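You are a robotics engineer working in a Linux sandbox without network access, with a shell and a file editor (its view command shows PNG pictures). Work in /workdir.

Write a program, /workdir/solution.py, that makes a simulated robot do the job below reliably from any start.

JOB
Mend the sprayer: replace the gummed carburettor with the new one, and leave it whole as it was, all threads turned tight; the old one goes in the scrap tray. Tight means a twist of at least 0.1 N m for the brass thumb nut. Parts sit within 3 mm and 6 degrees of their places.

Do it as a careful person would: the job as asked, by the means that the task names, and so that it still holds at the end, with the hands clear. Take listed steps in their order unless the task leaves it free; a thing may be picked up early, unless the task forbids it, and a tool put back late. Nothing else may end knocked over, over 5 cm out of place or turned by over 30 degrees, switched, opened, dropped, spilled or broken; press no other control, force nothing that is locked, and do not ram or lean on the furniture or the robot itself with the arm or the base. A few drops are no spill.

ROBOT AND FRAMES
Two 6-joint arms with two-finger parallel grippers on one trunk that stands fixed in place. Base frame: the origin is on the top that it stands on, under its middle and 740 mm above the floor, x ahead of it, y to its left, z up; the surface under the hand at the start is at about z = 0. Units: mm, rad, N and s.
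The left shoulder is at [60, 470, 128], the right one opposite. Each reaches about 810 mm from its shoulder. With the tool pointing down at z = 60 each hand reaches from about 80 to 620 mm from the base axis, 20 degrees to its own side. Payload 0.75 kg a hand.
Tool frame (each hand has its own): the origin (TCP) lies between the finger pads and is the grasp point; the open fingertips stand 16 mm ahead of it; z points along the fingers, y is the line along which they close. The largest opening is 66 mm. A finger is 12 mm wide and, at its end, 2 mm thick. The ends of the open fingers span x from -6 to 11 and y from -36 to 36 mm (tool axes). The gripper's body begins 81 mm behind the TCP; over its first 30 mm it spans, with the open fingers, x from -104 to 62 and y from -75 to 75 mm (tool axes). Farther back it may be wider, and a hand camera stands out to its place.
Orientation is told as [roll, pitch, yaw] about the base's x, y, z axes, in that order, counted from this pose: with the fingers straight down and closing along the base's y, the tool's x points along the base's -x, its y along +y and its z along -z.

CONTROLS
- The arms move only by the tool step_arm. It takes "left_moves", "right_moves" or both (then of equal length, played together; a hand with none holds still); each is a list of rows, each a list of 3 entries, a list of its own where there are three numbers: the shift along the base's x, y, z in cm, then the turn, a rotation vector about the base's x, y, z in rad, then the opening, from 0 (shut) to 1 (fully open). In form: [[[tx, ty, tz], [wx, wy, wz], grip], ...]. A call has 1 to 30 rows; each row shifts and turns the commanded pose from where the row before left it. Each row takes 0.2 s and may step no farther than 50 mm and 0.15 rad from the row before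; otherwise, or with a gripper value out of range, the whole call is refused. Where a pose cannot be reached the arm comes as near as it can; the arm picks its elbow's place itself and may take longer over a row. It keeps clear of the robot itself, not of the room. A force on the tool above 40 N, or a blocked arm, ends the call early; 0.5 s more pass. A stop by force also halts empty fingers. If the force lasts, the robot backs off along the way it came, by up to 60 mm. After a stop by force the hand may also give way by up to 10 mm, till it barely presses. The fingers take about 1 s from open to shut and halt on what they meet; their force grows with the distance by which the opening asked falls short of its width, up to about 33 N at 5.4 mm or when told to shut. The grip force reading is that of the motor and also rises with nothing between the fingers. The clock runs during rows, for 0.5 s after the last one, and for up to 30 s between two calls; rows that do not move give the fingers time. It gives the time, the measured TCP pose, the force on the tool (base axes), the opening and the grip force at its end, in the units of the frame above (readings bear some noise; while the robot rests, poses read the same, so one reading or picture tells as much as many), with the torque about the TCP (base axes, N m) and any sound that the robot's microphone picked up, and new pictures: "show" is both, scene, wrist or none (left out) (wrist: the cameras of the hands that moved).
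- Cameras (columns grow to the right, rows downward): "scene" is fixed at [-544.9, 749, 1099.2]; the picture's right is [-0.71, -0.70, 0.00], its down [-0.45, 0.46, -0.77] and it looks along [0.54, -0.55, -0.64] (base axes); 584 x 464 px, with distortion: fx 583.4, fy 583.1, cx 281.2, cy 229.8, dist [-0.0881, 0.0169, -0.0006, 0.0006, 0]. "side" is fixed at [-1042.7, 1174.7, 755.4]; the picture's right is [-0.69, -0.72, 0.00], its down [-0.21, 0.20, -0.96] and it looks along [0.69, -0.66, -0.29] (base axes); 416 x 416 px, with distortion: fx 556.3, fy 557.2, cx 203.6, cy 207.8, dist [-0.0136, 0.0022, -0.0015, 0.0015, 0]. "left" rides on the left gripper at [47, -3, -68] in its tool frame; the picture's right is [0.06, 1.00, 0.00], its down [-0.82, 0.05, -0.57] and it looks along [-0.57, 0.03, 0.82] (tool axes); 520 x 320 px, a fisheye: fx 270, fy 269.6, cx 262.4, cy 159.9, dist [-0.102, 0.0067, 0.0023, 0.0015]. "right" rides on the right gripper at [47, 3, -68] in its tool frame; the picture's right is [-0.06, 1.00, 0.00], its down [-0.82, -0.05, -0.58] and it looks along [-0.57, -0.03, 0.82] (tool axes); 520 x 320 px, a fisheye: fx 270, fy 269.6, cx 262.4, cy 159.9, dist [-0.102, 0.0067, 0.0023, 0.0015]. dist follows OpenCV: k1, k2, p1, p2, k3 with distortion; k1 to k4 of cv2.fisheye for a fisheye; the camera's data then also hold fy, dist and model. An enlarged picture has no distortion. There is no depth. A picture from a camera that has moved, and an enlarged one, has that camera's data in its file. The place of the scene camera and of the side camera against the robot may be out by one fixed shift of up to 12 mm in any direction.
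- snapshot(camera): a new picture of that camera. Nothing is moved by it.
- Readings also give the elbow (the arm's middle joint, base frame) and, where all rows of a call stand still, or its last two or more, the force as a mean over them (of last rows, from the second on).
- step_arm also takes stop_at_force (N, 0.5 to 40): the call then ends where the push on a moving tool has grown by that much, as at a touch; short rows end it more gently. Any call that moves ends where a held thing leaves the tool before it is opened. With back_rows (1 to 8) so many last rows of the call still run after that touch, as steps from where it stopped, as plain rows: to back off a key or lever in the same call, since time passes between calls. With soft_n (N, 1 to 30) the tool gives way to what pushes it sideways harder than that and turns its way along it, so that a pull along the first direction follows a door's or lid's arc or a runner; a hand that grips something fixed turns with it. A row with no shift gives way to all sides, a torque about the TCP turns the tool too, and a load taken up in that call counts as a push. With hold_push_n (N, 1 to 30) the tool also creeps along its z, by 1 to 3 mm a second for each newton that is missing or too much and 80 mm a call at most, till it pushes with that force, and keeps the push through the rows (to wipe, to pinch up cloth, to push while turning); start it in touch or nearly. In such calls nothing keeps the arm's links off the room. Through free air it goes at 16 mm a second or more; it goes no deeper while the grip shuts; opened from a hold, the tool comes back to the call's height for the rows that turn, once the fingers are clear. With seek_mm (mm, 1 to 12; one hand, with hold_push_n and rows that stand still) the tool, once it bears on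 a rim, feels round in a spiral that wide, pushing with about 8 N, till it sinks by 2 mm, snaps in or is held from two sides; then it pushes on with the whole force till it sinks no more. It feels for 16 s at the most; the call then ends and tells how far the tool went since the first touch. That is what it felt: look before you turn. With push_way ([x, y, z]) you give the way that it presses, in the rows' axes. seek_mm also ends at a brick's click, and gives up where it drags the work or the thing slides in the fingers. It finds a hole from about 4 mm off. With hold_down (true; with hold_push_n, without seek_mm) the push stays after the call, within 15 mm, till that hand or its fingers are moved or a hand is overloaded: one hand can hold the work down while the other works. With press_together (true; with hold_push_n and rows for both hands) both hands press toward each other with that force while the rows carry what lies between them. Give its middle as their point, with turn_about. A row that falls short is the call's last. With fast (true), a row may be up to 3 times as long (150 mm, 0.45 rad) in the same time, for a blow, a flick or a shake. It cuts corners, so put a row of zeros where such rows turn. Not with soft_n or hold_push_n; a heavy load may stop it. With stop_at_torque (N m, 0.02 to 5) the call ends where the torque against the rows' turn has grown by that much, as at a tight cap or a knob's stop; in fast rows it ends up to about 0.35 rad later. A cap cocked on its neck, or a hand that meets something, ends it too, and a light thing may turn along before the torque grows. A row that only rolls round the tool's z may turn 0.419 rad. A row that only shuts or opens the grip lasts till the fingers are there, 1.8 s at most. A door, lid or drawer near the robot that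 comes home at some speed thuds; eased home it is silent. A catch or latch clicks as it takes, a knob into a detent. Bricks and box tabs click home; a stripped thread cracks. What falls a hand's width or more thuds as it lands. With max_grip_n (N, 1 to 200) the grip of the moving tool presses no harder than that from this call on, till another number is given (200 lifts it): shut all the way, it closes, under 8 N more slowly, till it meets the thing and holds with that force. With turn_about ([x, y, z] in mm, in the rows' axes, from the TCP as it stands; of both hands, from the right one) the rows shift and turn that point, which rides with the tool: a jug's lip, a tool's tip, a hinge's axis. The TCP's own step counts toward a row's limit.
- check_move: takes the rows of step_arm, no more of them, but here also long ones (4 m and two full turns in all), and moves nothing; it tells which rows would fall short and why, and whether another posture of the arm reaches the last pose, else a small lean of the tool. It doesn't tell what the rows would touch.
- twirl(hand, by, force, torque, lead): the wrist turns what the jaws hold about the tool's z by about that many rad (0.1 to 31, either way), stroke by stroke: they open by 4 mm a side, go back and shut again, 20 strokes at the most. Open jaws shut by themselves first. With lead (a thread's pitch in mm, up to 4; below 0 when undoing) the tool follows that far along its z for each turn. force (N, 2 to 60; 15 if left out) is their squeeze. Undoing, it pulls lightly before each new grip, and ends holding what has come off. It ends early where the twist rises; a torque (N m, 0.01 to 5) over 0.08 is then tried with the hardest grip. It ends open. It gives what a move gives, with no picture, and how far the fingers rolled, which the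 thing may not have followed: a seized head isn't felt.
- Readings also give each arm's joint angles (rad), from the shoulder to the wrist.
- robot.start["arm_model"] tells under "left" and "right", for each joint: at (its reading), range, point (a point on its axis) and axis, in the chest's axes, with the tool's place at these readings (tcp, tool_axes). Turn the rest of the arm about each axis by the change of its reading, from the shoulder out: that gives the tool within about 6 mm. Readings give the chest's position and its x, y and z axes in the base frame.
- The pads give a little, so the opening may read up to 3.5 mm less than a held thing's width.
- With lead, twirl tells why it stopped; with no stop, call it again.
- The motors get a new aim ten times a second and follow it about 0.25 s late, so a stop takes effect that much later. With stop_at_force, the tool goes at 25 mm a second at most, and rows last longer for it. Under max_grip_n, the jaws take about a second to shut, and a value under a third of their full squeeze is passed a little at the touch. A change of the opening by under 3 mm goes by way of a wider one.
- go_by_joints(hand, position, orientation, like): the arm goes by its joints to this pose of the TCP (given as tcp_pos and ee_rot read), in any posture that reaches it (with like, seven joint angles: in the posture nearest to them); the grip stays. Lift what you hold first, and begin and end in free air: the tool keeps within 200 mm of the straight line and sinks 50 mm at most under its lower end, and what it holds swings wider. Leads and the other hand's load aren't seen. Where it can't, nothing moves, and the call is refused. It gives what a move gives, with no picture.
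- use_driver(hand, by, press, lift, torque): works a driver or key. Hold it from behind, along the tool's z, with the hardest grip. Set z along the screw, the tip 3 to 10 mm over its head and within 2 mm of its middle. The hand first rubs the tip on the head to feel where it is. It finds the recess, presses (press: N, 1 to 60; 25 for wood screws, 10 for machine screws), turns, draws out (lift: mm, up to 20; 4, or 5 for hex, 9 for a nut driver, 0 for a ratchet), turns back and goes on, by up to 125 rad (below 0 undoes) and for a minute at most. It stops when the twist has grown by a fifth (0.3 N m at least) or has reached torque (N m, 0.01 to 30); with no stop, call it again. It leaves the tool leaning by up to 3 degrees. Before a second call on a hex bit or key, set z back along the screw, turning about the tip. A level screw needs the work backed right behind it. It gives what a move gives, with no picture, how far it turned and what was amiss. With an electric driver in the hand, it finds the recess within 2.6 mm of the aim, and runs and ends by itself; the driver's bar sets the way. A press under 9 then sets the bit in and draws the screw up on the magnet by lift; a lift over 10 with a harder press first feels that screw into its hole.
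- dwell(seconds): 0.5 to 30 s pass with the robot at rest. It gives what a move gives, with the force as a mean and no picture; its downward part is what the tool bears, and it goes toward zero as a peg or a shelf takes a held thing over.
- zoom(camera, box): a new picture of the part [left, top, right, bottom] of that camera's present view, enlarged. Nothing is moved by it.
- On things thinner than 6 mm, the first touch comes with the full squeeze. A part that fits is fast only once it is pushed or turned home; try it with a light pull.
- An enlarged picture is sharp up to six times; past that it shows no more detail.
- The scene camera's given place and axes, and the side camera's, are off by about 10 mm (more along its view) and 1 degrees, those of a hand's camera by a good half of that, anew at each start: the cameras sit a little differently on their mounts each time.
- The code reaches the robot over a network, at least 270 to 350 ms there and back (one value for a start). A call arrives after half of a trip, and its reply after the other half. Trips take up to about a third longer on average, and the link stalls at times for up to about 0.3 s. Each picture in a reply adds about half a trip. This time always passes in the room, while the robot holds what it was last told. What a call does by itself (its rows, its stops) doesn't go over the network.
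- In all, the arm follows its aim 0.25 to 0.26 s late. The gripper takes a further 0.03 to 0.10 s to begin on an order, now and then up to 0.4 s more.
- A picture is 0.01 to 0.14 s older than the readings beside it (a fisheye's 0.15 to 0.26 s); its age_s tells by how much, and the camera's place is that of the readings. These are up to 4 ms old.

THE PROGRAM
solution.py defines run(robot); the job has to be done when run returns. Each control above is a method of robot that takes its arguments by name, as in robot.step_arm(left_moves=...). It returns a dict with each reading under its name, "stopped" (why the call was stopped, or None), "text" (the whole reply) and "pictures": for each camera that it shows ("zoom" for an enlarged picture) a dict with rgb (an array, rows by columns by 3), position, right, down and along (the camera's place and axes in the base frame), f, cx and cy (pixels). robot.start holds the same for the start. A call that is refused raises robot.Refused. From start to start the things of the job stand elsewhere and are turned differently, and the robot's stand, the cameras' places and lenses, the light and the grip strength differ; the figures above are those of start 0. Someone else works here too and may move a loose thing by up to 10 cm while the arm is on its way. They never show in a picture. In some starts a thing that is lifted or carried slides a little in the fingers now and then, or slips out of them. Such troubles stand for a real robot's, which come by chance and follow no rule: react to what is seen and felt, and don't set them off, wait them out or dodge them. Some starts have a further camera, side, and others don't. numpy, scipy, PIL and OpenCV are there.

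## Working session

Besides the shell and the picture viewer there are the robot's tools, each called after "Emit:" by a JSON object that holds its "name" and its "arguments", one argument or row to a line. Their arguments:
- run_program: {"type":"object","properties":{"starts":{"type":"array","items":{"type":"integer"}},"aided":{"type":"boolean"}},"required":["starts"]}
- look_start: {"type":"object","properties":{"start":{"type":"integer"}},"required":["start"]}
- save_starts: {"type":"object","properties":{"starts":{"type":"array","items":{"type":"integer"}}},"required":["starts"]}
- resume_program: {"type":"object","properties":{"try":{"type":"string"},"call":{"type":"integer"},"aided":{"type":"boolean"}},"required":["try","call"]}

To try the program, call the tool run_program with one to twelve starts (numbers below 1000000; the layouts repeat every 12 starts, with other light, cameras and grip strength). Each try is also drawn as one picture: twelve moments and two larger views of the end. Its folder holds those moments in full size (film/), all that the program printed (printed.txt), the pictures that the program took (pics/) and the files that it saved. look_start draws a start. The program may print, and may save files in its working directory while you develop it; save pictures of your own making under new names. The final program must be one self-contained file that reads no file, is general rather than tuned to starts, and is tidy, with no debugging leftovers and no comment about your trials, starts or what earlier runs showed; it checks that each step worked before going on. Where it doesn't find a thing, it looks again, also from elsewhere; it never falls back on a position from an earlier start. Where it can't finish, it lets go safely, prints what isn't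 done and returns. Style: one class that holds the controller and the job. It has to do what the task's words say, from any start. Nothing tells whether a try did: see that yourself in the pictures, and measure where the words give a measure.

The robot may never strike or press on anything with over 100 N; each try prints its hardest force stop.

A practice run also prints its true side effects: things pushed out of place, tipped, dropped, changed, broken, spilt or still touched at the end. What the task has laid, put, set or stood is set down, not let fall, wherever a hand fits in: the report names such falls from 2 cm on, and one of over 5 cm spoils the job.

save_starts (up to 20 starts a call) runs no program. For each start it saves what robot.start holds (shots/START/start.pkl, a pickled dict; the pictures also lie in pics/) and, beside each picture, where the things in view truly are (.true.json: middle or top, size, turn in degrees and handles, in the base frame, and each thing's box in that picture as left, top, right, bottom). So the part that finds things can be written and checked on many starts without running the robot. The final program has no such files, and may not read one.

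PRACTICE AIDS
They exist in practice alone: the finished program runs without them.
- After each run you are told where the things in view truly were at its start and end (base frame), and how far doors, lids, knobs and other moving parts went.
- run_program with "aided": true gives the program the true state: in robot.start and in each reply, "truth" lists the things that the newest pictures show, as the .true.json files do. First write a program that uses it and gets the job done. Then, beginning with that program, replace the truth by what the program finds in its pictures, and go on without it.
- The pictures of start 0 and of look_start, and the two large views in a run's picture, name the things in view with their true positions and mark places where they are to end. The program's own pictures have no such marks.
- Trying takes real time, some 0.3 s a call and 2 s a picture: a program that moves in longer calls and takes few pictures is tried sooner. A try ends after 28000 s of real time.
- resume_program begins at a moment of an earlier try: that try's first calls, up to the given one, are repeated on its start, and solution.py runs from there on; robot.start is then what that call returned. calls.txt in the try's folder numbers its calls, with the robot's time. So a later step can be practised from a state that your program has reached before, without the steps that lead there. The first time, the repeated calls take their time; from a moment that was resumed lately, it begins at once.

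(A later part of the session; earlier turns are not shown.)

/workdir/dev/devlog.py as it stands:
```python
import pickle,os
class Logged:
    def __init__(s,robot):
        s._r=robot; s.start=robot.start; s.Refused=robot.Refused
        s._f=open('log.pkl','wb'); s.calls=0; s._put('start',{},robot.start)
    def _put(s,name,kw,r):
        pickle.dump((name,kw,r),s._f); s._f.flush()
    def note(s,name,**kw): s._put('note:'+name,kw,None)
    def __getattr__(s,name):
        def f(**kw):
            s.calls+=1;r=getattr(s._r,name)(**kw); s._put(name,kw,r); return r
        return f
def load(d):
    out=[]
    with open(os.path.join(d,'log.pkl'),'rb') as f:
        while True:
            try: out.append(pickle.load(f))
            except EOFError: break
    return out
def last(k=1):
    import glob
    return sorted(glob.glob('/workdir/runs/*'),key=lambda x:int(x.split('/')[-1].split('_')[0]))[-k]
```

```bash
cd /workdir; sed -n 420,900p prog.py
```

```text
        found.append((score.max(), *xy.reshape(-1, 2)[score.argmax()], turn))
    score, x, y, turn = max(found)
    return level(x, y, 0, turn), score / sum(abs(layer[4]) for layer in pattern)


def patch(x0, x1, y0, y1):
    return np.array([[x0, y0], [x1, y0], [x1, y1], [x0, y1]], float)


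def angles(n, span=2 * np.pi):
    return np.arange(n) * span / n


# ---------------------------------------------------------------- room to move

def box(x0, x1, y0, y1, z0, z1, margin=0.0, frame=np.eye(4)):
    low, high = np.array([x0, y0, z0], float), np.array([x1, y1, z1], float)
    return SimpleNamespace(T=frame @ pose((low + high) / 2), half=(high - low) / 2, margin=margin)


def placed(T, boxes):
    return [SimpleNamespace(T=T @ b.T, half=b.half, margin=b.margin) for b in boxes]


def skin(b, n=3):
    s = np.linspace(-1, 1, n)
    return carry(b.T, np.stack(np.meshgrid(s, s, s), -1).reshape(-1, 3) * (b.half + b.margin))


def distance(boxes, P):
    """How far each of the points P lies from the nearest box."""
    T = np.array([b.T for b in boxes])
    d = abs((P - T[:, None, :3, 3]) @ T[:, :3, :3]) - np.array([b.half for b in boxes])[:, None]
    d = np.linalg.norm(np.maximum(d, 0), axis=2) + np.minimum(d.max(2), 0)
    return (d - np.array([b.margin for b in boxes])[:, None]).min(0)


def covered(view, boxes):
    """The pixels that the boxes cover."""
    mask = np.zeros(view.blind.shape, np.uint8)
    for b in boxes:
        P = carry(inv(view.pose), skin(b, 7))
        P = P[P[:, 2] > 0.3 * np.linalg.norm(P, axis=1)]
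        if len(P):
            cv2.fillConvexPoly(mask, cv2.convexHull(np.int32(project(view, P))), 1)
    return mask > 0


# Balls (x, y, z, radius) that fill a finger, from its gripping face, and the rest of the hand.
FINGER = np.array([[3.5, 1, 12, 5], [3, 3, 0, 8], [2, 6, -15, 12], [0, 10, -35, 18], [0, 8, -60, 24]])
PALM = np.array([[0, y, -88, 28] for y in (-52, -26, 0, 26, 52)]
                + [[51, 0, -83, 16], [-82, 0, -121, 33], [0, 0, -130, 36], [0, 0, -175, 36]])


def arm_balls(hand, T, opening, q):
    finger = FINGER + [0, opening / 2, 0, 0]
    balls = np.r_[finger, finger * [1, -1, 1, 1], PALM]
    elbow = shoulder(hand) + rz(SIDE[hand] * q[0]) @ ry(q[1] + CRANK)[:, 2] * UPPER
    forearm = np.linspace(carry(T, (0, 0, -HAND)), elbow, 12)
    return np.r_[carry(T, balls[:, :3]), forearm], np.r_[balls[:, 3], [30] * 12]


ROBOT = [box(-38, 38, -38, 38, 0, 32, 10), box(-15, 15, -15, 15, 0, 70, 20),
         box(0, 0, 0, 0, 0, 510, 24, pose((0, 0, 75), ry(-0.319)))]
ROBOT += [box(0, 120, y - 60, y + 60, 0, top, margin) for y in (-470, 470) for top, margin in ((0, 45), (150, 18))]


# ---------------------------------------------------------------- the things; each frame lies in the thing's underside

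STUD = 22.0
CARB_Z, FILTER_Z, NUT_Z, STUD_TIP = 142.0, 172.0, 204.0, 213.0
PITCH, THREAD = 1.0, 6.0


def holes(r):
    return [circle(r, (x, 0)) for x in (-STUD, STUD)]


def nut_shape(z=0.0, x=0.0):
    return [prism(circle(9.6, (x, 0)), z + 3, z + 14.6, "top side", step=1.5)]


def filter_shape(z=0.0, x=0.0):
    slots = [rounded(3, 30, 1.45, (x + dx, 0)) for dx in (-8.1, -2.7, 2.7, 8.1)]
    return [prism(rounded(76, 56, 7.5), z + 12, z + 32, marks=slots + holes(3.35)),
            prism(rounded(76, 56, 7.5), z, z + 12, "bottom side")]


def carb_shape(z=0.0, x=0.0):
    return [prism(rounded(57, 31.9, 5.8), z, z + 30, marks=holes(3.35) + [circle(7.5)], step=1.5),
            prism(rounded(31, 4, 0.1, (x, -18)), z + 2, z + 28, ""),
            prism(circle(8.5, (x, -25)), z + 7, z + 23, "")]


def flange_shape(z):
    return [prism(rounded(60, 36, 7), z - 8, z, "top", marks=[circle(7.5)], step=1.5)]


def stud_shape(z, length):
    return [prism(hole, z, z + length - 1.2, "top side", step=1.2) for hole in holes(2.5)]


ENGINE = [box(*sides, 0, top) for *sides, top in (
    (-88, 94, -51, 92, 10), (33, 63, -46, 122, 143), (63, 76, 0, 80, 118), (-75, 35, -5, 92, 122),
    (-44, 34, -66, 0, 106), (-12, 62, -88, -45, 85))]
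ENGINE_FAR = [("brass", 212, hole, 0, 0.5) for hole in holes(9)] + [
    ("dark", 195, patch(-36, 36, -26, 26), 0, 1), ("dark", 80, patch(-70, 30, 10, 85), 0, 1),
    ("red", 80, patch(-40, 30, -62, -20), 0, 1.5), ("red", 80, patch(-70, 63, 20, 110), 0, -0.7),
    ("other", 70, patch(-70, 63, -60, 100), 0, 1)]
ENGINE_TOP = [("brass", 217, hole, 6, 1) for hole in holes(9.5)] + [("other", 204, patch(-38, 38, -28, 28), 0, 0.5)]
COWL = [("red", 106, patch(-40, 30, -62, -30), 0, 1)]


def make_nut(x):
    return SimpleNamespace(
        name="thumb nut", kind="nut", at="engine", seat=level(x, 0, NUT_Z), shape=nut_shape, turns=[0.0], height=15,
        boxes=[box(-3, 3, -3, 3, 7, 8, 7)], pattern=[("brass", 14, circle(9.5), 8, 1), ("other", 10, circle(11), 10, 1)],
        width=18.3, jaws=40, grasps=[downward(0, 0, 20, a) @ pose((-1, 0, 0)) for a in angles(12)])


def make_filter():
    return SimpleNamespace(
        name="air filter", kind="filter", at="engine", seat=level(0, 0, FILTER_Z), shape=filter_shape, turns=angles(18, np.pi), height=32,
        boxes=[box(-33, 33, -23, 23, 5, 27, 5)],
        pattern=[("other", 28, patch(-38, 38, -28, 28), 14, 1), ("brass", 28, patch(-10, 10, -15, 15), 10, 0.3)],
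        width=55.4, jaws=JAWS, grasps=[downward(0, 0, 20, a) @ pose((-3, 0, 0)) for a in (0, np.pi)])


def make_carb(name, at, bulb):
    return SimpleNamespace(
        name=name, kind="carb", at=at, seat=level(0, 0, CARB_Z), shape=carb_shape, turns=angles(36), height=30,
        boxes=[box(-24, 24, -14, 19, 5, 25, 5), box(-2, 2, -26, -20, 13, 17, 7)],
        pattern=[("other", 26, patch(-28, 28, -18, 19), 16, 1), (bulb, 18, circle(6.5, (0, -27)), 0, 0.4)],
        width=56.3, jaws=JAWS,
        grasps=[downward(0, 0, 16, a) @ pose(R=ry(lean)) @ pose((-3, 0, -16))
                for lean in (0, 0.2, -0.2, 0.4, -0.4) for a in (np.pi / 2, -np.pi / 2)])


def make_tray():
    return SimpleNamespace(
        name="scrap tray", kind="tray", at="lost", turns=angles(24, np.pi), height=24,
        pattern=[("red", 20, patch(-70, 70, -60, 60), 16, 1)],
        boxes=[box(x - 2, x + 2, -60, 60, 0, 24) for x in (-68, 68)] + [box(-70, 70, y - 2, y + 2, 0, 24) for y in (-58, 58)])


def make_leaflet():
    def strip(colour, x0, x1, z, weight):
        return colour, z, patch(x0, x1, 0.728 * z - 108, 0.728 * z - 84), 0, weight

    face = [strip("other", -210, 210, 25, 1)] + [strip("print", -210, 210, z, 0.7) for z in (80, 160, 230)]
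    ends = [strip("print", x - 16, x + 16, z, -0.25) for z in (20, 120, 220) for x in (-232, 232)]
    edges = [("other", 0, patch(-210, 210, -122, -100), 0, -1.5), ("print", 265, patch(-210, 210, 110, 140), 0, -1)]
    return SimpleNamespace(
        name="leaflet", kind="leaflet", at="lost", turns=angles(72), pattern=face + ends + edges,
        boxes=[box(-210, 210, 0, 0, 0, 328, 12, pose((0, -96, 0), rx(-0.63))), box(-210, 210, 40, 96, 0, 200, 12)])


ROOM = 18.0
HOVER = 100.0
STROKE = 5.6
TIGHT = 0.17


class Mechanic:
    """Drives both arms through the job.

    The arms' readings are off by millimetres and degrees, so each picture of a known shape also updates a belief
    about those errors and about the engine's place; all poses here are true poses under that belief.
    A thing is at the "engine", on the "bench" (T in the base frame), in a hand (T in the tool's frame),
    in the "tray", or "lost" (T is where it was last).
    """

    def __init__(self, robot):
        self.robot = robot
        self.now = robot.start
        self.grip = {hand: 1.0 for hand in SIDE}
        self.told = {hand: DOWN for hand in SIDE}
        self.mount, self.tints = {}, {}
        self.belief = np.zeros(33)
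        self.spread = sigmas(*ARM_SPREAD, *ARM_SPREAD, 0, 0, 0)
        self.main = None
        self.overview, self.taken = [], []
        self.nuts = [make_nut(-STUD), make_nut(STUD)]
        self.filter = make_filter()
        self.old = make_carb("gummed carburettor", "engine", "other")
        self.new = make_carb("new carburettor", "lost", "orange")
        self.tray, self.leaflet = make_tray(), make_leaflet()
        self.parts = [self.old, self.new, self.filter, *self.nuts]
        self.things = self.parts + [self.tray, self.leaflet]

    # ------------------------------------------------------------ the job

    def jobs(self):
        first, second = self.nuts
        return [("find the sprayer", self.survey),
                ("take off the first nut", self.park, first), ("take off the second nut", self.park, second),
                ("take off the air filter", self.park, self.filter),
                ("put the gummed carburettor in the scrap tray", self.scrap, self.old),
                ("fit the new carburettor", self.slide_on, self.new), ("refit the air filter", self.slide_on, self.filter),
                ("tighten the first nut", self.screw_on, first), ("tighten the second nut", self.screw_on, second)]

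    def work(self):
        jobs = self.jobs()
        while jobs and self.persist(*jobs[0]):
            jobs.pop(0)
        for hand in SIDE:
            self.persist(f"clear the {hand} hand", self.clear, hand)
        print("Not done: " + "; ".join(job[0] for job in jobs) if jobs else "The sprayer is mended.")

    def persist(self, what, step, *things):
        for attempt in range(6):
            try:
                if attempt:
                    self.recover()
                step(*things)
                return True
            except (RuntimeError, self.robot.Refused) as trouble:
                print(f"Trying to {what}: {trouble}")
        return False

    def recover(self):
        """Lets go of what is still on the engine, and lifts the hands clear."""
        for hand in SIDE:
            part = self.load(hand)
            if part and abs(self.opening(hand) - part.width) > 5:
                self.lose(part)
            if not self.load(hand):
                self.play(hand, [min(max(self.opening(hand) + 14, 36), JAWS)], max_grip_n=200)
            here = self.tool(hand)
            self.rise(hand, 280 if apart(here, self.engine()) < 50 else 140)

    def clear(self, hand):
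        part = self.load(hand)
        if part:
            self.set_down(part, self.free_spot(part))
        self.rest(hand)

    def park(self, part):
        if part.at == "lost":
            self.seek(part)
        if part.at == "engine":
            self.take_off(part)
        if part.at in SIDE:
            self.set_down(part, self.free_spot(part))

    def scrap(self, part):
        for _ in range(4):
            if self.tray.at == "lost":
                self.seek(self.tray)
            hand = self.better_hand(lambda h: self.tray_spot(h, part, inv(part.grasps[0]))[0], self.main)
            self.fetch(hand, part)
            if part.at == "tray":
                return
            spot = self.tray_spot(hand, part, part.T)[1]
            self.travel(hand, self.hover(hand, spot @ inv(part.T)))
            before = self.tray.T
            if self.find(self.tray, [self.look(hand)], before, 130) and apart(self.tray.T, before) < 15:
                self.set_down(part, self.tray_spot(hand, part, part.T)[1])
                if part.at == "tray":
                    return
        raise RuntimeError("the scrap tray is not where it was")

    def slide_on(self, part):
        """Lowers a part with two holes over the studs till it rests on its seat."""
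        hand = self.main
        self.fetch(hand, part)
        if part.at == "engine":
            return
        if part.kind == "filter" and not self.reaches(hand, self.engine(250) @ inv(part.T)):
            part.T = part.T @ level(0, 0, 0, np.pi)
        self.travel(hand, self.engine(250) @ inv(part.T))
        for shift in ((0, 0), (0, 0), (0, 1.5), (0, -1.5), (1.5, 0), (-1.5, 0)):
            self.check_hold(part)
            self.aim(hand, self.engine(STUD_TIP + 4) @ pose((*shift, 0)) @ inv(part.T), 0.6)
            if self.lower(part, STUD_TIP - 12, touch=False) < 6:
                break
            self.rise(hand, self.tool(hand)[2, 3] + 20)
        else:
            self.set_down(part, self.free_spot(part))
            raise RuntimeError(f"the {part.name} does not go over the studs")
        self.lower(part, part.seat[2, 3], 10)
        self.check_hold(part)
        if self.height(part) > part.seat[2, 3] + 4:
            raise RuntimeError(f"the {part.name} sticks on the studs")
        self.release(part, "engine")
        self.rise(hand, 250)
        if not self.inspect(hand):
            part.at = "lost"
            raise RuntimeError(f"the {part.name} is not seen on its seat")

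    def screw_on(self, nut):
        hand = self.main
        self.fetch(hand, nut)
        if nut.at == hand:
            self.start_thread(nut)
        self.run_down(nut)
        self.tighten(nut)
        self.rise(hand, 260)
        if not self.inspect(hand) or not self.sits(nut):
            raise RuntimeError("the nut is not down on the cover")

    # ------------------------------------------------------------ nuts

    def wound(self, T, way):
        """The tool's pose over the part at T with the wrist wound back for a stroke in (1) or out (-1)."""
        hand = self.main
        out = T[:2, 3] - shoulder(hand)[:2]
        return downward(*T[:3, 3], np.arctan2(out[1], out[0]) + way * STROKE / 2)

    def over_nut(self, nut, way, risen=0.0):
        return self.wound(raised(self.engine() @ nut.seat, 21 + risen), way) @ pose((-1, 0, 0))

    def roll(self, hand, angle):
        n = int(abs(angle) / 0.41) + 1
        return [(np.zeros(3), self.told[hand][:, 2] * angle / n)] * n

    def wind_back(self, way):
        """The rows that let go of the nut and wind the wrist back for the next stroke."""
        hand = self.main
        return [28] + self.roll(hand, -way * STROKE / 2 - SIDE[hand] * joints(hand, self.reading(hand))[5])

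    def comes_off(self):
        """Pulls lightly on the held nut; where it stays, the hand goes back."""
        hand = self.main
        z = self.tool(hand)[2, 3]
        for pull in (10, 4):
            self.play(hand, steps((0, 0, pull), pace=4))
        if self.tool(hand)[2, 3] > z + 4.5:
            return True
        self.play(hand, steps((0, 0, -14), pace=4))
        return False

    def unscrew(self, nut):
        hand = self.main
        for stroke in range(12):
            self.grasp(hand, nut)
            self.play(hand, self.roll(hand, -STROKE))
            if stroke >= 5 and self.comes_off():
                return
            self.play(hand, self.wind_back(-1))
            if stroke == 3:
                self.aim(hand, self.over_nut(nut, -1, 3.5), 0.8)
        raise RuntimeError("the nut does not come off")

    def start_thread(self, nut):
        hand = self.main
        stud = self.engine() @ nut.seat
        self.travel(hand, self.wound(raised(stud, 66), 1))
        for _ in range(3):
            self.check_hold(nut)
            if np.linalg.norm(nut.T[:2, 3] - [1, 0]) > 2.5 or -nut.T[2, 2] < np.cos(0.1):
                break
            self.inspect(hand)
            stud = self.engine() @ nut.seat
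            self.aim(hand, self.wound(raised(stud, STUD_TIP + 3 - NUT_Z), 1) @ pose(-nut.T[:3, 3]), 0.5)
            self.lower(nut, NUT_Z + THREAD, 6)
            self.play(hand, self.roll(hand, STROKE))
            if not self.comes_off():
                nut.at = "engine"
                return
            self.rise(hand, 260)
            self.play(hand, self.wind_back(1)[1:])
        self.set_down(nut, self.free_spot(nut))
        raise RuntimeError("the nut does not take the thread")

    def run_down(self, nut):
        """Turns the nut in with a light grip, which slips before the thread can be harmed."""
        hand = self.main
        if apart(self.tool(hand), self.engine() @ nut.seat) > 5 or self.tool(hand)[2, 3] > NUT_Z + 35:
            self.reach_for(nut, lambda: self.over_nut(nut, 1, 2))
        for stroke in range(12):
            self.play(hand, self.wind_back(1))
            if stroke == 2:
                self.aim(hand, self.over_nut(nut, 1), 0.8)
            self.grasp(hand, nut, 16)
            if self.play(hand, self.roll(hand, STROKE), stop_at_torque=0.11):
                return
        raise RuntimeError("the nut does not seat")

    def tighten(self, nut):
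        """Turns the seated nut on in small steps till the twist has grown by TIGHT over the wrist's own friction."""
        hand = self.main
        self.play(hand, self.wind_back(1) + self.roll(hand, 0.3))
        idle = self.now[hand + "_ft_torque"][2]
        self.grasp(hand, nut)
        for _ in range(60):
            self.play(hand, self.roll(hand, 0.04))
            if self.now[hand + "_ft_torque"][2] - idle > TIGHT:
                self.play(hand, [nut.jaws - 4])
                return
        raise RuntimeError("the nut does not get tight")

    # ------------------------------------------------------------ taking and putting

    def load(self, hand):
        return next((part for part in self.parts if part.at == hand), None)

    def height(self, part):
        return (self.tool(part.at) @ part.T)[2, 3]

    def lose(self, part):
        T = self.tool(part.at) @ part.T
        part.at, part.T = "lost", level(*T[:2, 3], 0, yaw_of(T))

    def better_hand(self, room, liked):
        if room(liked) >= min(0.6 * ROOM, room(OTHER[liked])):
            return liked
        return OTHER[liked]

    def fetch(self, hand, part):
        """Gets the part into that hand, by way of the other one where it lies out of reach.

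        A lost part that turns up where it is meant to go is left there.
        """
        for _ in range(10):
            if part.at == "lost":
                self.seek(part)
            if part.at in (hand, "tray" if part is self.old else "engine"):
                return
            if part.at in SIDE:
                self.set_down(part, self.free_spot(part, hand))
            elif part.at == "engine":
                self.take_off(part)
            else:
                self.pick_up(self.better_hand(lambda h: self.best_grasp(h, part, part.T)[0], hand), part)
        raise RuntimeError(f"the {part.name} cannot be got hold of")

    def grasp(self, hand, part, force=200):
        self.play(hand, [0], max_grip_n=force)
        if abs(self.opening(hand) - part.width) > 3:
            raise RuntimeError(f"the fingers close to {self.opening(hand):.0f} mm, not on the {part.name}")

    def release(self, part, at):
        hand = part.at
        T = self.tool(hand) @ part.T
        part.at, part.T = at, level(*T[:2, 3], 0, yaw_of(T))
        self.play(hand, [part.jaws])

    def check_hold(self, part):
        """Measures how the part lies in the fingers: it can slide along them and turn about their closing line."""
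        hand = part.at
        if abs(self.opening(hand) - part.width) > 5:
            raise RuntimeError(f"the {part.name} has left the fingers")
        view = self.look(hand, load=False)
        expected = inv(self.eye(hand)) @ part.T
        A = np.array([untwist(inv(part.T) @ twist(e) @ part.T) for e in np.eye(6) * 1e-4]).T / 1e-4
        spread = A @ sigmas(2.5, 0.8, 2.5, 0.015, 0.05, 0.02) @ A.T
        shape = part.shape()
        best = max((fit(view, T, shape, expected, spread) for T in [expected] + slide(view, expected, shape, 24)),
                   key=lambda f: f.score - 0.004 * f.doubt)
        if best.score > 0.45:
            part.T = self.eye(hand) @ best.T

    def reach_for(self, part, goal):
        """Brings the open fingers round a part on the engine; goal() is the tool's pose by the newest belief."""
        hand = self.main
        self.grip[hand] = part.jaws / JAWS
        self.travel(hand, raised(goal(), 262 - goal()[2, 3]))
        if not self.inspect(hand):
            raise RuntimeError("the engine's top does not look as expected")
        self.close_in(hand, part, goal())

    def close_in(self, hand, part, goal):
        self.go(hand, raised(goal, part.height + 8))
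        self.aim(hand, raised(goal, part.height - 2), 0.8)
        for _ in range(3):
            left = self.tool(hand)[2, 3] - goal[2, 3]
            if left < 1.5:
                return
            self.play(hand, steps((0, 0, -left), pace=3), stop_at_force=12)
        if self.tool(hand)[2, 3] - goal[2, 3] > 3:
            raise RuntimeError(f"the fingers are held up over the {part.name}")

    def take_off(self, part):
        hand = self.main
        if part.kind == "nut":
            self.reach_for(part, lambda: self.over_nut(part, -1))
            self.unscrew(part)
            part.T = pose((1, 0, 19), DOWN)
        else:
            grasp = min(part.grasps[:2], key=lambda G: abs(joints(hand, self.engine(NUT_Z) @ G)[5]))
```

```bash
cd /workdir; sed -n 900,1400p prog.py
```

```text
            grasp = min(part.grasps[:2], key=lambda G: abs(joints(hand, self.engine(NUT_Z) @ G)[5]))
            self.reach_for(part, lambda: self.engine() @ part.seat @ grasp)
            self.grasp(hand, part)
            part.T = inv(self.tool(hand)) @ self.engine() @ part.seat
        part.at = hand
        self.play(hand, steps((0, 0, STUD_TIP + 12 - self.height(part)), pace=5))
        self.rise(hand, 246 + part.T[2, 3])
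        self.check_hold(part)

    def pick_up(self, hand, part):
        """Takes a part from the bench; where it lies elsewhere than thought, it only notes that."""
        room, grasp = self.best_grasp(hand, part, part.T)
        if room < 0:
            part.at = "lost"
            raise RuntimeError(f"there is no room for a hand at the {part.name}")
        self.grip[hand] = part.jaws / JAWS
        self.travel(hand, self.hover(hand, part.T @ grasp))
        before = part.T
        view = self.look(hand)
        if not (self.find(part, [view], before, 130) and self.measure(part, view)):
            part.at = "lost"
            return
        if apart(part.T, before) > 15 or abs(wrap(yaw_of(part.T) - yaw_of(before))) > 0.3:
            return
        self.go(hand, raised(part.T @ grasp, part.height + 14))
        if not self.measure(part, self.look(hand)):
            return self.rise(hand, HOVER + 30)
        self.close_in(hand, part, part.T @ grasp)
        self.grasp(hand, part)
        part.at, part.T = hand, inv(self.tool(hand)) @ part.T
        self.play(hand, steps((0, 0, 24), pace=8))
        self.rise(hand, HOVER)
        self.check_hold(part)

    def set_down(self, part, spot):
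        hand = part.at
        self.travel(hand, self.hover(hand, spot @ inv(part.T)))
        self.check_hold(part)
        self.go(hand, raised(spot, 42) @ inv(part.T))
        self.aim(hand, raised(spot, 36) @ inv(part.T), 2.5)
        if self.lower(part, spot[2, 3]) > 6:
            self.taken.append(spot)
            raise RuntimeError(f"something is in the way under the {part.name}")
        self.release(part, "bench")
        self.rise(hand, HOVER + 20)
        if part is self.old:
            self.note_scrapped(hand)

    def note_scrapped(self, hand):
        """Looks whether the old carburettor lies in the tray."""
        inside = carry(inv(self.tray.T), self.old.T[:3, 3])
        if abs(inside[0]) < 50 and abs(inside[1]) < 40:
            self.find(self.tray, [self.look(hand)], self.tray.T, 130)
            inside = carry(inv(self.tray.T), self.old.T[:3, 3])
            if self.tray.at == "bench" and abs(inside[0]) < 50 and abs(inside[1]) < 40:
                self.old.at = "tray"

    def lower(self, part, z, force=7, touch=True):
        """Lowers a held part to the height z, and on till it bears; tells how far above z it has stopped."""
        hand = part.at
        for _ in range(4):
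            before = self.height(part)
            if touch and before > z + 12:
                self.play(hand, steps((0, 0, z + 7 - before), pace=4), stop_at_force=12)
            if not touch or self.height(part) < z + 12:
                self.play(hand, steps((0, 0, z - self.height(part) - 14 * touch), pace=1.3), stop_at_force=force)
            if self.height(part) < z + 2 or self.height(part) > before - 1:
                break
        return self.height(part) - z

    # ------------------------------------------------------------ choosing grasps, spots and ways

    def obstacles(self, but=None):
        boxes = list(ROBOT)
        if self.main:
            top = 220 if any(nut.at == "engine" for nut in self.nuts) else STUD_TIP
            on = [b for part in self.parts if part.at == "engine" and part is not but for b in placed(part.seat, part.boxes)]
            boxes += placed(self.engine(), ENGINE + on + [box(-30, 30, -18, 18, 0, CARB_Z), box(-25, 25, -3, 3, 0, top)])
        return boxes + [b for thing in self.things if thing.at == "bench" and thing is not but for b in placed(thing.T, thing.boxes)]

    def reaches(self, hand, T):
        q = joints(hand, T)
        q = q - joint_error(q, self.errors(hand))
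        return bool((q > LEAST).all() and (q < MOST).all() and q[2] > CRANK + 0.3)

    def ceiling(self, hand, T, z):
        """T raised to the height z, or as near to it as the arm gets."""
        while z > T[2, 3] and not self.reaches(hand, raised(T, z - T[2, 3])):
            z -= 6
        return raised(T, max(z - T[2, 3], 0))

    def hover(self, hand, T):
        return self.ceiling(hand, T, T[2, 3] + HOVER)

    def room(self, hand, poses, boxes, opening, load=()):
        """The least gap between the boxes and the arm, with the boxes that it carries, at these poses of the tool."""
        if not all(self.reaches(hand, T) for T in poses):
            return -999.0
        held = np.concatenate([np.zeros((0, 3))] + [skin(b) for b in load])
        balls = [arm_balls(hand, T, opening, joints(hand, T)) for T in poses]
        P = np.concatenate([P for P, _ in balls] + [carry(T, held) for T in poses])
        radii = np.concatenate([r for _, r in balls] + [np.zeros(len(held) * len(poses))])
        return (distance(boxes, P) - radii).min()

    def shaft(self, hand, T, boxes, opening, load=()):
        return self.room(hand, [raised(T, dz) for dz in (0, 25, 50, 80)], boxes, opening, load)

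    def best_grasp(self, hand, part, T):
        """The room that the best grasp of the part at T leaves, and that grasp."""
        boxes, here = self.obstacles(part), joints(hand, self.reading(hand))[5]
        rated = []
        for G in part.grasps:
            room = min(self.shaft(hand, T @ G, boxes, part.jaws), ROOM)
            bother = 20 * np.arccos(-G[2, 2]) + 0.3 * abs(joints(hand, T @ G)[5] - here)
            bother += 6 * (part.kind != "nut" and not self.reaches(self.main, self.engine(250) @ G))
            rated.append((room - bother, room, G))
        return max(rated, key=lambda r: r[0])[1:]

    def tray_spot(self, hand, part, held):
        """The room at the best place in the tray for a part held like that, and that place."""
        boxes = self.obstacles(part)
        others = self.obstacles(self.tray) if part.at != "bench" else boxes
        rated = []
        for x, y in ((0, 0), (14, 0), (-14, 0), (0, 8), (0, -8)):
            for turn in angles(12):
                spot = self.tray.T @ level(x, y, 4, turn)
                tool = spot @ inv(held)
                room = min(self.shaft(hand, tool, boxes, JAWS, placed(held, part.boxes)), ROOM)
                bother = 0.2 * np.hypot(x, y) + 0.5 * abs(joints(hand, tool)[5] - joints(hand, self.reading(hand))[5])
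                rated.append((room - bother, room, spot))
        return max(rated, key=lambda r: r[0])[1:]

    def free_spot(self, part, taker=None):
        """A bare piece of the bench with room to put the held part down, and for the taker to pick it up."""
        hand = part.at
        boxes, held = self.obstacles(), placed(part.T, part.boxes)
        xy = ground(self.engine()[:2, 3], 330, 5)
        other = plan(self.overview, "other", xy, 0)
        size = 2 * int(max(np.linalg.norm(skin(b)[:, :2], axis=1).max() for b in part.boxes) / 5) + 5
        bare, foreign, around = (cv2.blur(np.float32(cells), (n, n), borderType=cv2.BORDER_CONSTANT)[::3, ::3].ravel()
                                 for cells, n in ((other < 0, size), (other > 0.5, size), (other > 0.5, size + 16)))
        xy = xy[::3, ::3].reshape(-1, 2)
        cost = 0.6 * np.linalg.norm(xy - self.engine()[:2, 3], axis=1) + 400 * (1 - bare) + 1500 * around
        cost += 1e4 * ((bare < 0.5) | (foreign > 0.06))
        for h in {hand, taker or hand}:
            reach = np.linalg.norm(xy - shoulder(h)[:2], axis=1)
            cost += abs(reach - np.clip(reach, 260, 400)) + 1e4 * ((reach > 580) | (reach < 180))
        near = [(thing.T, 115 if thing is self.tray else 70) for thing in self.things[:-1] if thing.at == "bench"]
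        for T, least in near + [(T, 70) for T in self.taken]:
            gap = np.linalg.norm(xy - T[:2, 3], axis=1) - least
            cost += np.maximum(50 - gap, 0) * 2 + 1e4 * (gap < 0)
        here = joints(hand, self.reading(hand))[5]
        best = (0.0, None)
        for i in np.argsort(cost)[:min((cost < 1e4).sum(), 120)]:
            spots = [level(*xy[i], 0, turn) for turn in angles(12)]
            for spot in sorted(spots, key=lambda S: abs(joints(hand, S @ inv(part.T))[5] - here)):
                room = self.shaft(hand, spot @ inv(part.T), boxes, part.jaws, held)
                if taker and room > best[0]:
                    room = min(room, self.best_grasp(taker, part, spot)[0])
                if room > best[0]:
                    best = (room, spot)
                if room >= (ROOM if taker else 1.6 * ROOM):
                    return spot
        if best[1] is None:
            raise RuntimeError(f"there is no free place for the {part.name}")
        return best[1]

    def way(self, hand, start, goal, cruise, turn, bow):
        """Tool poses that go up to the cruising height, across in an arc that bows sideways, and down to the goal."""
        leans = [rotvec(rz(-heading(T)) @ T[:3, :3] @ DOWN) for T in (start, goal)]
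        d = goal[:3, 3] - start[:3, 3]
        aside = bow * unit(np.array([-d[1], d[0], 0]))
        poses = [start]
        for s in np.linspace(0, 1, int(max((np.linalg.norm(d) + 2 * abs(bow)) / 27, abs(turn) / 0.135)) + 2):
            lean = Rotation.from_rotvec(leans[0] * (1 - s) + leans[1] * s).as_matrix()
            T = pose(start[:3, 3] + s * d + np.sin(np.pi * s) * aside, rz(heading(start) + s * turn) @ lean @ DOWN)
            poses.append(self.ceiling(hand, raised(T, min(start[2, 3], goal[2, 3]) - T[2, 3]), max(T[2, 3], cruise)))
        return poses + [goal]

    def travel(self, hand, goal):
        """Takes the hand to the goal by the lowest way that leaves room, with the other hand out of the way."""
        self.rest(OTHER[hand]) if apart(self.tool(OTHER[hand]), self.home(OTHER[hand])) > 40 else None
        self.follow(hand, goal)

    def follow(self, hand, goal):
        start, part = self.tool(hand), self.load(hand)
        boxes, held = self.obstacles(), placed(part.T, part.boxes) if part else ()
        opening = max(self.opening(hand), self.grip[hand] * JAWS)
        need = min(1.3 * ROOM, *(abs(self.room(hand, [T], boxes, opening, held)) for T in (start, goal))) - 2
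        a, b = joints(hand, start), joints(hand, goal)
        turn = SIDE[hand] * (b[0] - a[0] - b[5] + a[5])
        turn += wrap(heading(goal) - heading(start) - turn)
        best = (-999.0, None)
        for bow in (0, 60, -60, 130, -130):
            for cruise in (0, 150, 210, 280, 330):
                poses = self.way(hand, start, goal, cruise, turn, bow)
                room = self.room(hand, poses[2:-1], boxes, opening, held)
                best = max(best, (room, poses), key=lambda r: r[0])
                if room >= need:
                    break
            if best[0] >= need:
                break
        if best[0] < min(need, 3):
            raise RuntimeError("there is no free way for the hand")
        read = [self.as_read(hand, T) for T in best[1]]
        self.play(hand, [step for A, B in zip(read, read[1:]) if np.linalg.norm(A - B) > 1e-3
                         for step in steps(*between(A, B), pace=32)])

    @staticmethod
    def home(hand):
        return downward(300, -470 * SIDE[hand], 325)

    def rest(self, hand):
        self.follow(hand, self.home(hand))

    # ------------------------------------------------------------ moving

    def play(self, hand, moves, **options):
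        """Plays shifts and turns, or, for a plain number, sets the jaws; tells whether an asked-for stop ended it."""
        for i in range(0, len(moves), 30):
            rows, told = [], self.told[hand]
            for move in moves[i:i + 30]:
                if np.isscalar(move):
                    self.grip[hand], move = move / JAWS, np.zeros((2, 3))
                rows.append([(move[0] / 10).tolist(), move[1].tolist(), float(self.grip[hand])])
                told = Rotation.from_rotvec(move[1]).as_matrix() @ told
            self.now = self.robot.step_arm(**{hand + "_moves": rows}, **options)
            stopped = self.now["stopped"]
            felt = bool(stopped) and "stop_at_force" in options and "changed by" in stopped
            self.told[hand] = told if felt or not stopped else self.reading(hand)[:3, :3]
            if felt or (stopped and "stop_at_torque" in options and "torque" in stopped):
                return True
            if stopped:
                raise RuntimeError(stopped)
        return False

    def gap(self, hand, T):
        return between(self.reading(hand), self.as_read(hand, T))

    def go(self, hand, T):
        self.play(hand, steps(*self.gap(hand, T), pace=18))

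    def rise(self, hand, z):
        here = self.tool(hand)
        lift = self.ceiling(hand, here, z)[2, 3] - here[2, 3]
        if lift > 3:
            self.play(hand, steps((0, 0, lift)))

    def aim(self, hand, T, within):
        """Brings the tool to T from above, so that the joints' friction is the same as on the way down that follows."""
        up = np.array([0, 0, 10.0])
        for k in range(8):
            d, w = self.gap(hand, T)
            if k and np.linalg.norm(d[:2]) < within + 0.05 * k and abs(d[2]) < 3 and np.linalg.norm(w) < 0.015 * (1 + within):
                return
            gain = 1.0 if k < 2 else 0.8
            self.play(hand, steps(gain * d + up, gain * w, 12) + steps(-up, pace=2.5))

    # ------------------------------------------------------------ where the hands are

    def reading(self, hand):
        e = self.now[hand + "_ee_rot"]
        return pose(self.now[hand + "_tcp_pos"], rz(e[2]) @ ry(e[1]) @ rx(e[0]) @ DOWN)

    def opening(self, hand):
        return self.now[hand + "_opening"]

    def errors(self, hand, belief=None):
        belief = self.belief if belief is None else belief
        return belief[:15] if hand == "left" else belief[15:30]

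    def tool(self, hand):
        q = joints(hand, self.reading(hand))
        return forward(hand, q + joint_error(q, self.errors(hand)))

    def as_read(self, hand, T):
        true = q = joints(hand, T)
        for _ in range(3):
            q = true - joint_error(q, self.errors(hand))
        return forward(hand, q)

    def eye(self, hand, belief=None):
        return twist(self.errors(hand, belief)[9:]) @ self.mount[hand]

    def camera(self, view, belief=None):
        q = view.joints + joint_error(view.joints, self.errors(view.hand, belief))
        return forward(view.hand, q) @ self.eye(view.hand, belief)

    def engine(self, z=0.0, belief=None):
        x, y, yaw = (self.belief if belief is None else belief)[30:]
        return level(x, y, z, yaw)

    # ------------------------------------------------------------ seeing

    def find_mount(self, hand, picture):
        """Finds where the hand's camera sits from how it sees the fingers; tells how well they match."""
        view = make_view(picture)
        given = inv(self.reading(hand)) @ view.pose
        shape = finger_shape(self.opening(hand))
        P, D = shape[0].lines[::2, :3], shape[0].lines[::2, 3:]
        _, n = edge_pixels(view, inv(given), P, D)
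        s = np.arange(-15, 15.1, 1.5)
        shifts = np.stack(np.meshgrid(s, s, s), -1).reshape(-1, 3)
        grey = cv2.GaussianBlur(view.tone[..., 2], (0, 0), 1.3)
        uv = project(view, carry(inv(given), P - shifts[:, None]))
        score = np.tanh(abs(sample(grey, uv + 2.5 * n) - sample(grey, uv - 2.5 * n)) * 1.5).mean(1)
        fits = []
        for _ in range(4):
            shift = shifts[score.argmax()]
            score[np.linalg.norm(shifts - shift, axis=1) < 3] = 0
            T = inv(pose(shift) @ given)
            fits.append(fit(view, T, shape, T, sigmas(5, 5, 5, 0.02, 0.02, 0.02)))
        best = max(fits, key=lambda f: f.score)
        self.mount[hand] = inv(best.T)
        return best.score

    def paint(self, camera, view):
        """Gives the view its colours; the bench has the commonest tint between the two arms' feet."""
        uv, seen = lookup(view, ground((120, 0), 400, 8)[:, 32:68], 0)
        tints = sample(view.tone, uv)[seen]
        counts = np.histogram2d(tints[:, 0], tints[:, 1], 120, [[-1.2, 1.2]] * 2)[0]
        self.tints[camera] = self.tints.get(camera, 0) + cv2.GaussianBlur(counts, (0, 0), 1.5)
        view.colours = colours(view, np.array(divmod(self.tints[camera].argmax(), 120)) * 0.02 - 1.19)
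        return view

    def look(self, hand, load=True):
        """A new picture of that hand's camera, blind where the fingers and their load are."""
        view = make_view(self.robot.snapshot(camera=hand)["pictures"][hand])
        view.hand, view.joints = hand, joints(hand, self.reading(hand))
        view.pose = self.camera(view)
        view.blind = finger_mask(view, self.eye(hand), self.opening(hand))
        rows, columns = np.indices(view.blind.shape)
        view.blind |= np.hypot(columns - view.c[0], rows - view.c[1]) > 0.93 * view.f[0]
        part = self.load(hand)
        if part and load:
            view.blind |= covered(view, placed(self.tool(hand) @ part.T, part.boxes))
        return self.paint(hand, view)

    def unmasked(self, views, but=None):
        """The views by the newest belief, blind where they show a known thing other than that one."""
        views = [SimpleNamespace(**{**vars(view), "pose": self.camera(view)}) for view in views]
        for view in views:
            view.blind = view.blind | covered(view, self.obstacles(but))
        return views

    def find(self, thing, views, near, radius):
        """Looks for a thing on the bench by its colours."""
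        cell = 8 if thing is self.leaflet else 4 if thing is self.tray else 2.5
        T, score = search(self.unmasked(views, thing), thing.pattern, near[:2, 3], radius, cell, thing.turns)
        if score < 0.3:
            thing.at, thing.T = "lost", near
            return False
        if thing is self.filter and abs(wrap(yaw_of(T) - yaw_of(near))) > np.pi / 2:
            T = T @ level(0, 0, 0, np.pi)
        thing.at, thing.T = "bench", T
        return True

    def locate(self, view, shape, where, fixed, least=0.55):
        """Finds shape near where(belief), learns the arm's errors from it and returns its pose, or None.

        Of a thing that is not fixed, only its height and that it lies level tell about the arm.
        """
        def expected(belief):
            return inv(self.camera(view, belief)) @ where(belief)

        T0 = expected(self.belief)
        J = np.array([untwist(inv(T0) @ expected(self.belief + e)) for e in np.eye(33) * 1e-5]).T / 1e-5
        spread = J @ self.spread @ J.T + sigmas(0.4, 0.4, 0.6, 0.006, 0.006, 0.006)
        prior = spread if fixed else spread + sigmas(4, 4, 0, 0, 0, 0.12)
        depth = np.linalg.norm(T0[:3, 3])
        reach = np.clip(2.5 * np.sqrt(prior[0, 0] + prior[1, 1]) * view.f[0] / depth, 8, 40)
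        turn, near = np.sqrt(prior[5, 5]), np.sqrt(prior[2, 2]) / depth
        turns = np.linspace(-2, 2, 2 * min(int(turn / 0.04), 4) + 1) * turn if turn > 0.04 else [0]
        scales = 1 + np.array([-1, 0, 1]) * near if near > 0.03 else [1]
        starts = [T0] + slide(view, T0, shape, int(reach), turns, scales)[:3]
        best = max((fit(view, T, shape, T0, prior) for T in starts), key=lambda f: f.score - 0.004 * f.doubt)
        if best.score < least:
            return None
        if not fixed:
            spread = spread + sigmas(100, 100, 0, 0, 0, 3)
        weight = np.linalg.inv(spread + np.linalg.inv(best.information + np.eye(6) * 1e-6))
        self.belief = self.belief + self.spread @ J.T @ np.linalg.solve(spread, untwist(inv(T0) @ best.T))
        self.spread = self.spread - self.spread @ J.T @ weight @ J @ self.spread
        return self.camera(view) @ best.T

    def measure(self, part, view):
        """Finds the exact place of a part that lies on the bench."""
        T = self.locate(view, part.shape(), lambda _: part.T, False)
        if T is not None:
            part.T = level(*T[:2, 3], 0, yaw_of(T) if len(part.turns) > 1 else 0)
        return T is not None

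    def inspect(self, hand, view=None):
        """Checks that the engine's top holds the parts that it should, and notes again where it is."""
        on = [part for part in self.parts if part.at == "engine"]
        flat = [part for part in on if part.kind != "nut"][-1:]
        top = flat[0].seat[2, 3] + flat[0].height if flat else CARB_Z
        shape = [] if flat else flange_shape(0)
        for part in flat + [part for part in on if part.kind == "nut"]:
            shape += part.shape(part.seat[2, 3] - top, part.seat[0, 3])
        shape += stud_shape(0, STUD_TIP - top)
        self.spread[30:, 30:] += sigmas(0.3, 0.3, 0.003)
        return self.locate(view or self.look(hand), shape, lambda belief: self.engine(top, belief), True) is not None

    def sits(self, part):
        """Whether the part is seen within 2 mm of its seat."""
        view = self.look(self.main)
        expected = inv(view.pose) @ self.engine() @ part.seat
        best = fit(view, expected, part.shape(), expected, sigmas(0.7, 0.7, 2, 0.01, 0.01, 0.01))
        return best.score > 0.5 and abs((inv(expected) @ best.T)[2, 3]) < 2

    def look_around(self, hand, place):
        """Six pictures in a circle, from over a place."""
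        views = []
        out = place[:2, 3] - shoulder(hand)[:2]
        turns = np.linspace(-2.6, 2.6, 6) * (1 if joints(hand, self.reading(hand))[5] * SIDE[hand] > 0 else -1)
        self.travel(hand, downward(*place[:3, 3], np.arctan2(out[1], out[0]) + turns[0]))
        views.append(self.look(hand))
        for turn in np.diff(turns):
            self.play(hand, self.roll(hand, -turn))
            views.append(self.look(hand))
        return views

    def lookout(self, hand, T, short=0.0):
        """A pose high over T, or as near to that as the hand gets at this height."""
        out = T[:2, 3] - shoulder(hand)[:2]
        xy = shoulder(hand)[:2] + unit(out) * np.clip(np.linalg.norm(out) - short, 220, 435)
        return downward(*xy, 315, np.arctan2(out[1], out[0]))

    def find_engine(self, hand, guess):
        self.travel(hand, self.lookout(hand, guess, 50))
        view = self.look(hand)
        T, score = search([view], ENGINE_TOP, guess[:2, 3], 130, 2.5, angles(24, np.pi))
        if score < 0.35:
            return False
        if self.main is None:
            self.belief[30:] = *T[:2, 3], yaw_of(T)
            self.spread[30:, 30:] = sigmas(25, 25, 0.15)
        if not self.inspect(hand, view):
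            return False
        self.overview.append(view)
        return True

    def guesses(self):
        """Places where the engine may stand: by the fixed cameras, then by the hands' own."""
        middle = np.array([200.0, 0.0])
        views = [self.paint(camera, make_view(picture))
                 for camera, picture in self.robot.start["pictures"].items() if camera not in SIDE]
        found = [search([view], ENGINE_FAR, middle, 400, 6, angles(24)) for view in views]
        yield from (T for T, _ in sorted(found, key=lambda f: -f[1]))
        for hand in SIDE:
            for view in self.look_around(hand, self.lookout(hand, level(*middle, 0))):
                T, score = search([view], ENGINE_TOP, middle, 300, 2.5, angles(24, np.pi))
                if score > 0.35:
                    yield T

    def survey(self):
        """Finds the engine with both hands' cameras, then looks round the bench from above it."""
        if self.main is None:
            for hand in SIDE:
                self.find_mount(hand, self.robot.start["pictures"][hand])
            for guess in self.guesses():
                if self.find_engine("left" if guess[1, 3] < 0 else "right", guess):
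                    break
            else:
                raise RuntimeError("the engine is not found")
            self.main = "left" if self.engine()[1, 3] > 0 else "right"
        if not self.find_engine(self.main, self.engine()):
            raise RuntimeError("the engine is not seen again")
        views = self.look_around(self.main, self.lookout(self.main, self.engine()))
        for view in views:
            self.inspect(self.main, view)
        for view in views:
            view.pose = self.camera(view)
        self.belief[32] = yaw_of(search(views, COWL, self.engine()[:2, 3], 6, 3, self.belief[32] + angles(2))[0])
        views += self.overview[:2]
        for thing in (self.leaflet, self.tray, self.new):
            self.find(thing, views, self.engine(), 450)
        self.overview = self.unmasked(views)
        for thing in (self.tray, self.new):
            if thing.at == "lost":
                self.seek(thing)

    def seek(self, thing):
        """Looks for a lost thing: on its seat, round its last place, then all over the bench."""
        nearer = min(SIDE, key=lambda h: np.linalg.norm(thing.T[:2, 3] - shoulder(h)[:2]))
        for hand, place, radius in ((nearer, thing.T, 200), (self.main, self.engine(), 450), (OTHER[self.main], self.engine(), 450)):
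            if self.find(thing, self.look_around(hand, self.lookout(hand, place)), thing.T, radius):
                return
        raise RuntimeError(f"the {thing.name} is not found")


def run(robot):
    Mechanic(robot).work()
```

```bash
cd /workdir; cat dev/dbg2.py; cat tr.sh; nproc
```

```text
import pickle,os,sys,time,numpy as np,cv2
sys.path.insert(0,'/workdir');sys.path.insert(0,'/workdir/dev')
import prog
from prog import *
from devlog import Logged
np.set_printoptions(precision=1,suppress=True,linewidth=220)
def ang(T):return np.degrees(Rotation.from_matrix(T[:3,:3]@DOWN).as_euler('xyz'))
def xyy(T):return np.r_[T[:3,3],np.degrees(yaw_of(T))]
class Log:
    f=None;n=0;dir='fits';fits=[]
def log(*a):
    print(*a,file=Log.f or sys.stdout,flush=True)
_fit=prog.fit
def fit_(view,T,shape,prior,spread,*a):
    r=_fit(view,T,shape,prior,spread,*a);Log.fits.append((view,shape,prior,r));return r
prog.fit=fit_
_search=prog.search
def search_(views,pattern,centre,radius,cell,turns):
    t=time.time();T,s=_search(views,pattern,centre,radius,cell,turns);log('    search',len(views),pattern[0][0],'%.2f'%s,xyy(T),'%.1fs'%(time.time()-t));return T,s
prog.search=search_
def draw(tag):
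    if not Log.fits:return
    view,shape,prior,b=max(Log.fits,key=lambda f:f[3].score-.004*f[3].doubt);Log.fits=[]
    x=untwist(inv(prior)@b.T)
    log('    fit',Log.n,tag,'%.2f'%b.score,'doubt %.1f'%b.doubt,x[:3],np.degrees(x[3:]))
    if Log.dir:
        im=cv2.resize(view.rgb,None,fx=2,fy=2,interpolation=cv2.INTER_CUBIC)
        P,_=outline(view,b.T,shape)
        for p in (project(view,carry(b.T,P))+.5)*2-.5:cv2.circle(im,(int(round(p[0])),int(round(p[1]))),1,(0,255,0),-1)
        os.makedirs(Log.dir,exist_ok=True);cv2.imwrite('%s/%03d_%s.jpg'%(Log.dir,Log.n,tag.replace(' ','_')),im[...,::-1])
    Log.n+=1
class Dbg(Mechanic):
    first=0;last=99
    def play(s,h,moves,**o):
        f=sys._getframe(1).f_code.co_name
        if f in('go','rise'):f=sys._getframe(2).f_code.co_name+'.'+f
        try:return Mechanic.play(s,h,moves,**o)
        finally:
            r=s.now;T=s.tool(h)
            log('%3d t=%.0f %s %s n=%d'%(s.robot.calls,r['t'],h[0],f,len(moves)),T[:3,3],ang(T),'F',np.array(r[h+'_force']),'Mz',r[h+'_ft_torque'][2],'o',r[h+'_opening'],'g',r[h+'_grip_force'],(r['stopped'] or '')[11:75],*[l for l in r['text'].split('\n') if not l.startswith(('left','right','chest','t:','stopped'))])
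    def jobs(s):return Mechanic.jobs(s)[s.first:s.last]
    def persist(s,what,*a):
        names=[j[0] for j in Mechanic.jobs(s)]
        if what in names and hasattr(s.robot,'_r'):
            pickle.dump({k:v for k,v in vars(s).items() if k not in('robot','first','last')},open('ck%d.pkl'%names.index(what),'wb'))
        log('==',what,'calls',s.robot.calls,'t=%.0f'%s.now['t'],'real %.0f'%(time.time()-s.t0))
        return Mechanic.persist(s,what,*a)
    def recover(s):
        log('RECOVER',[(p.name,p.at) for p in s.things]);Mechanic.recover(s)
for name in('locate','check_hold','sits','find_mount'):
    def wrapm(name):
        def f(s,*a,**k):
            Log.fits=[];tag=name if name!='locate' else sys._getframe(1).f_code.co_name
            try:return getattr(Mechanic,name)(s,*a,**k)
            finally:
                draw(tag)
                if name=='check_hold':log('      held',a[0].T[:3,3],ang(a[0].T))
        return f
    setattr(Dbg,name,wrapm(name))
def main(robot,ck=None,first=0,last=99,cls=Dbg,calls=0):
    Log.f=open('trace.txt','w');Log.n=0
    m=cls(Logged(robot));m.first,m.last=first,last;m.robot.calls=calls
    if ck:
        vars(m).update(pickle.load(open(ck,'rb')))
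        if 't' in robot.start:m.now=robot.start
    m.t0=time.time()
    m.work();log('END real %.0f'%(time.time()-m.t0))
    return m
#!/bin/bash
# tr.sh [k-th last run] : path of trace
ls -dt /workdir/runs/*/ | sed -n ${1:-1}p
2
```

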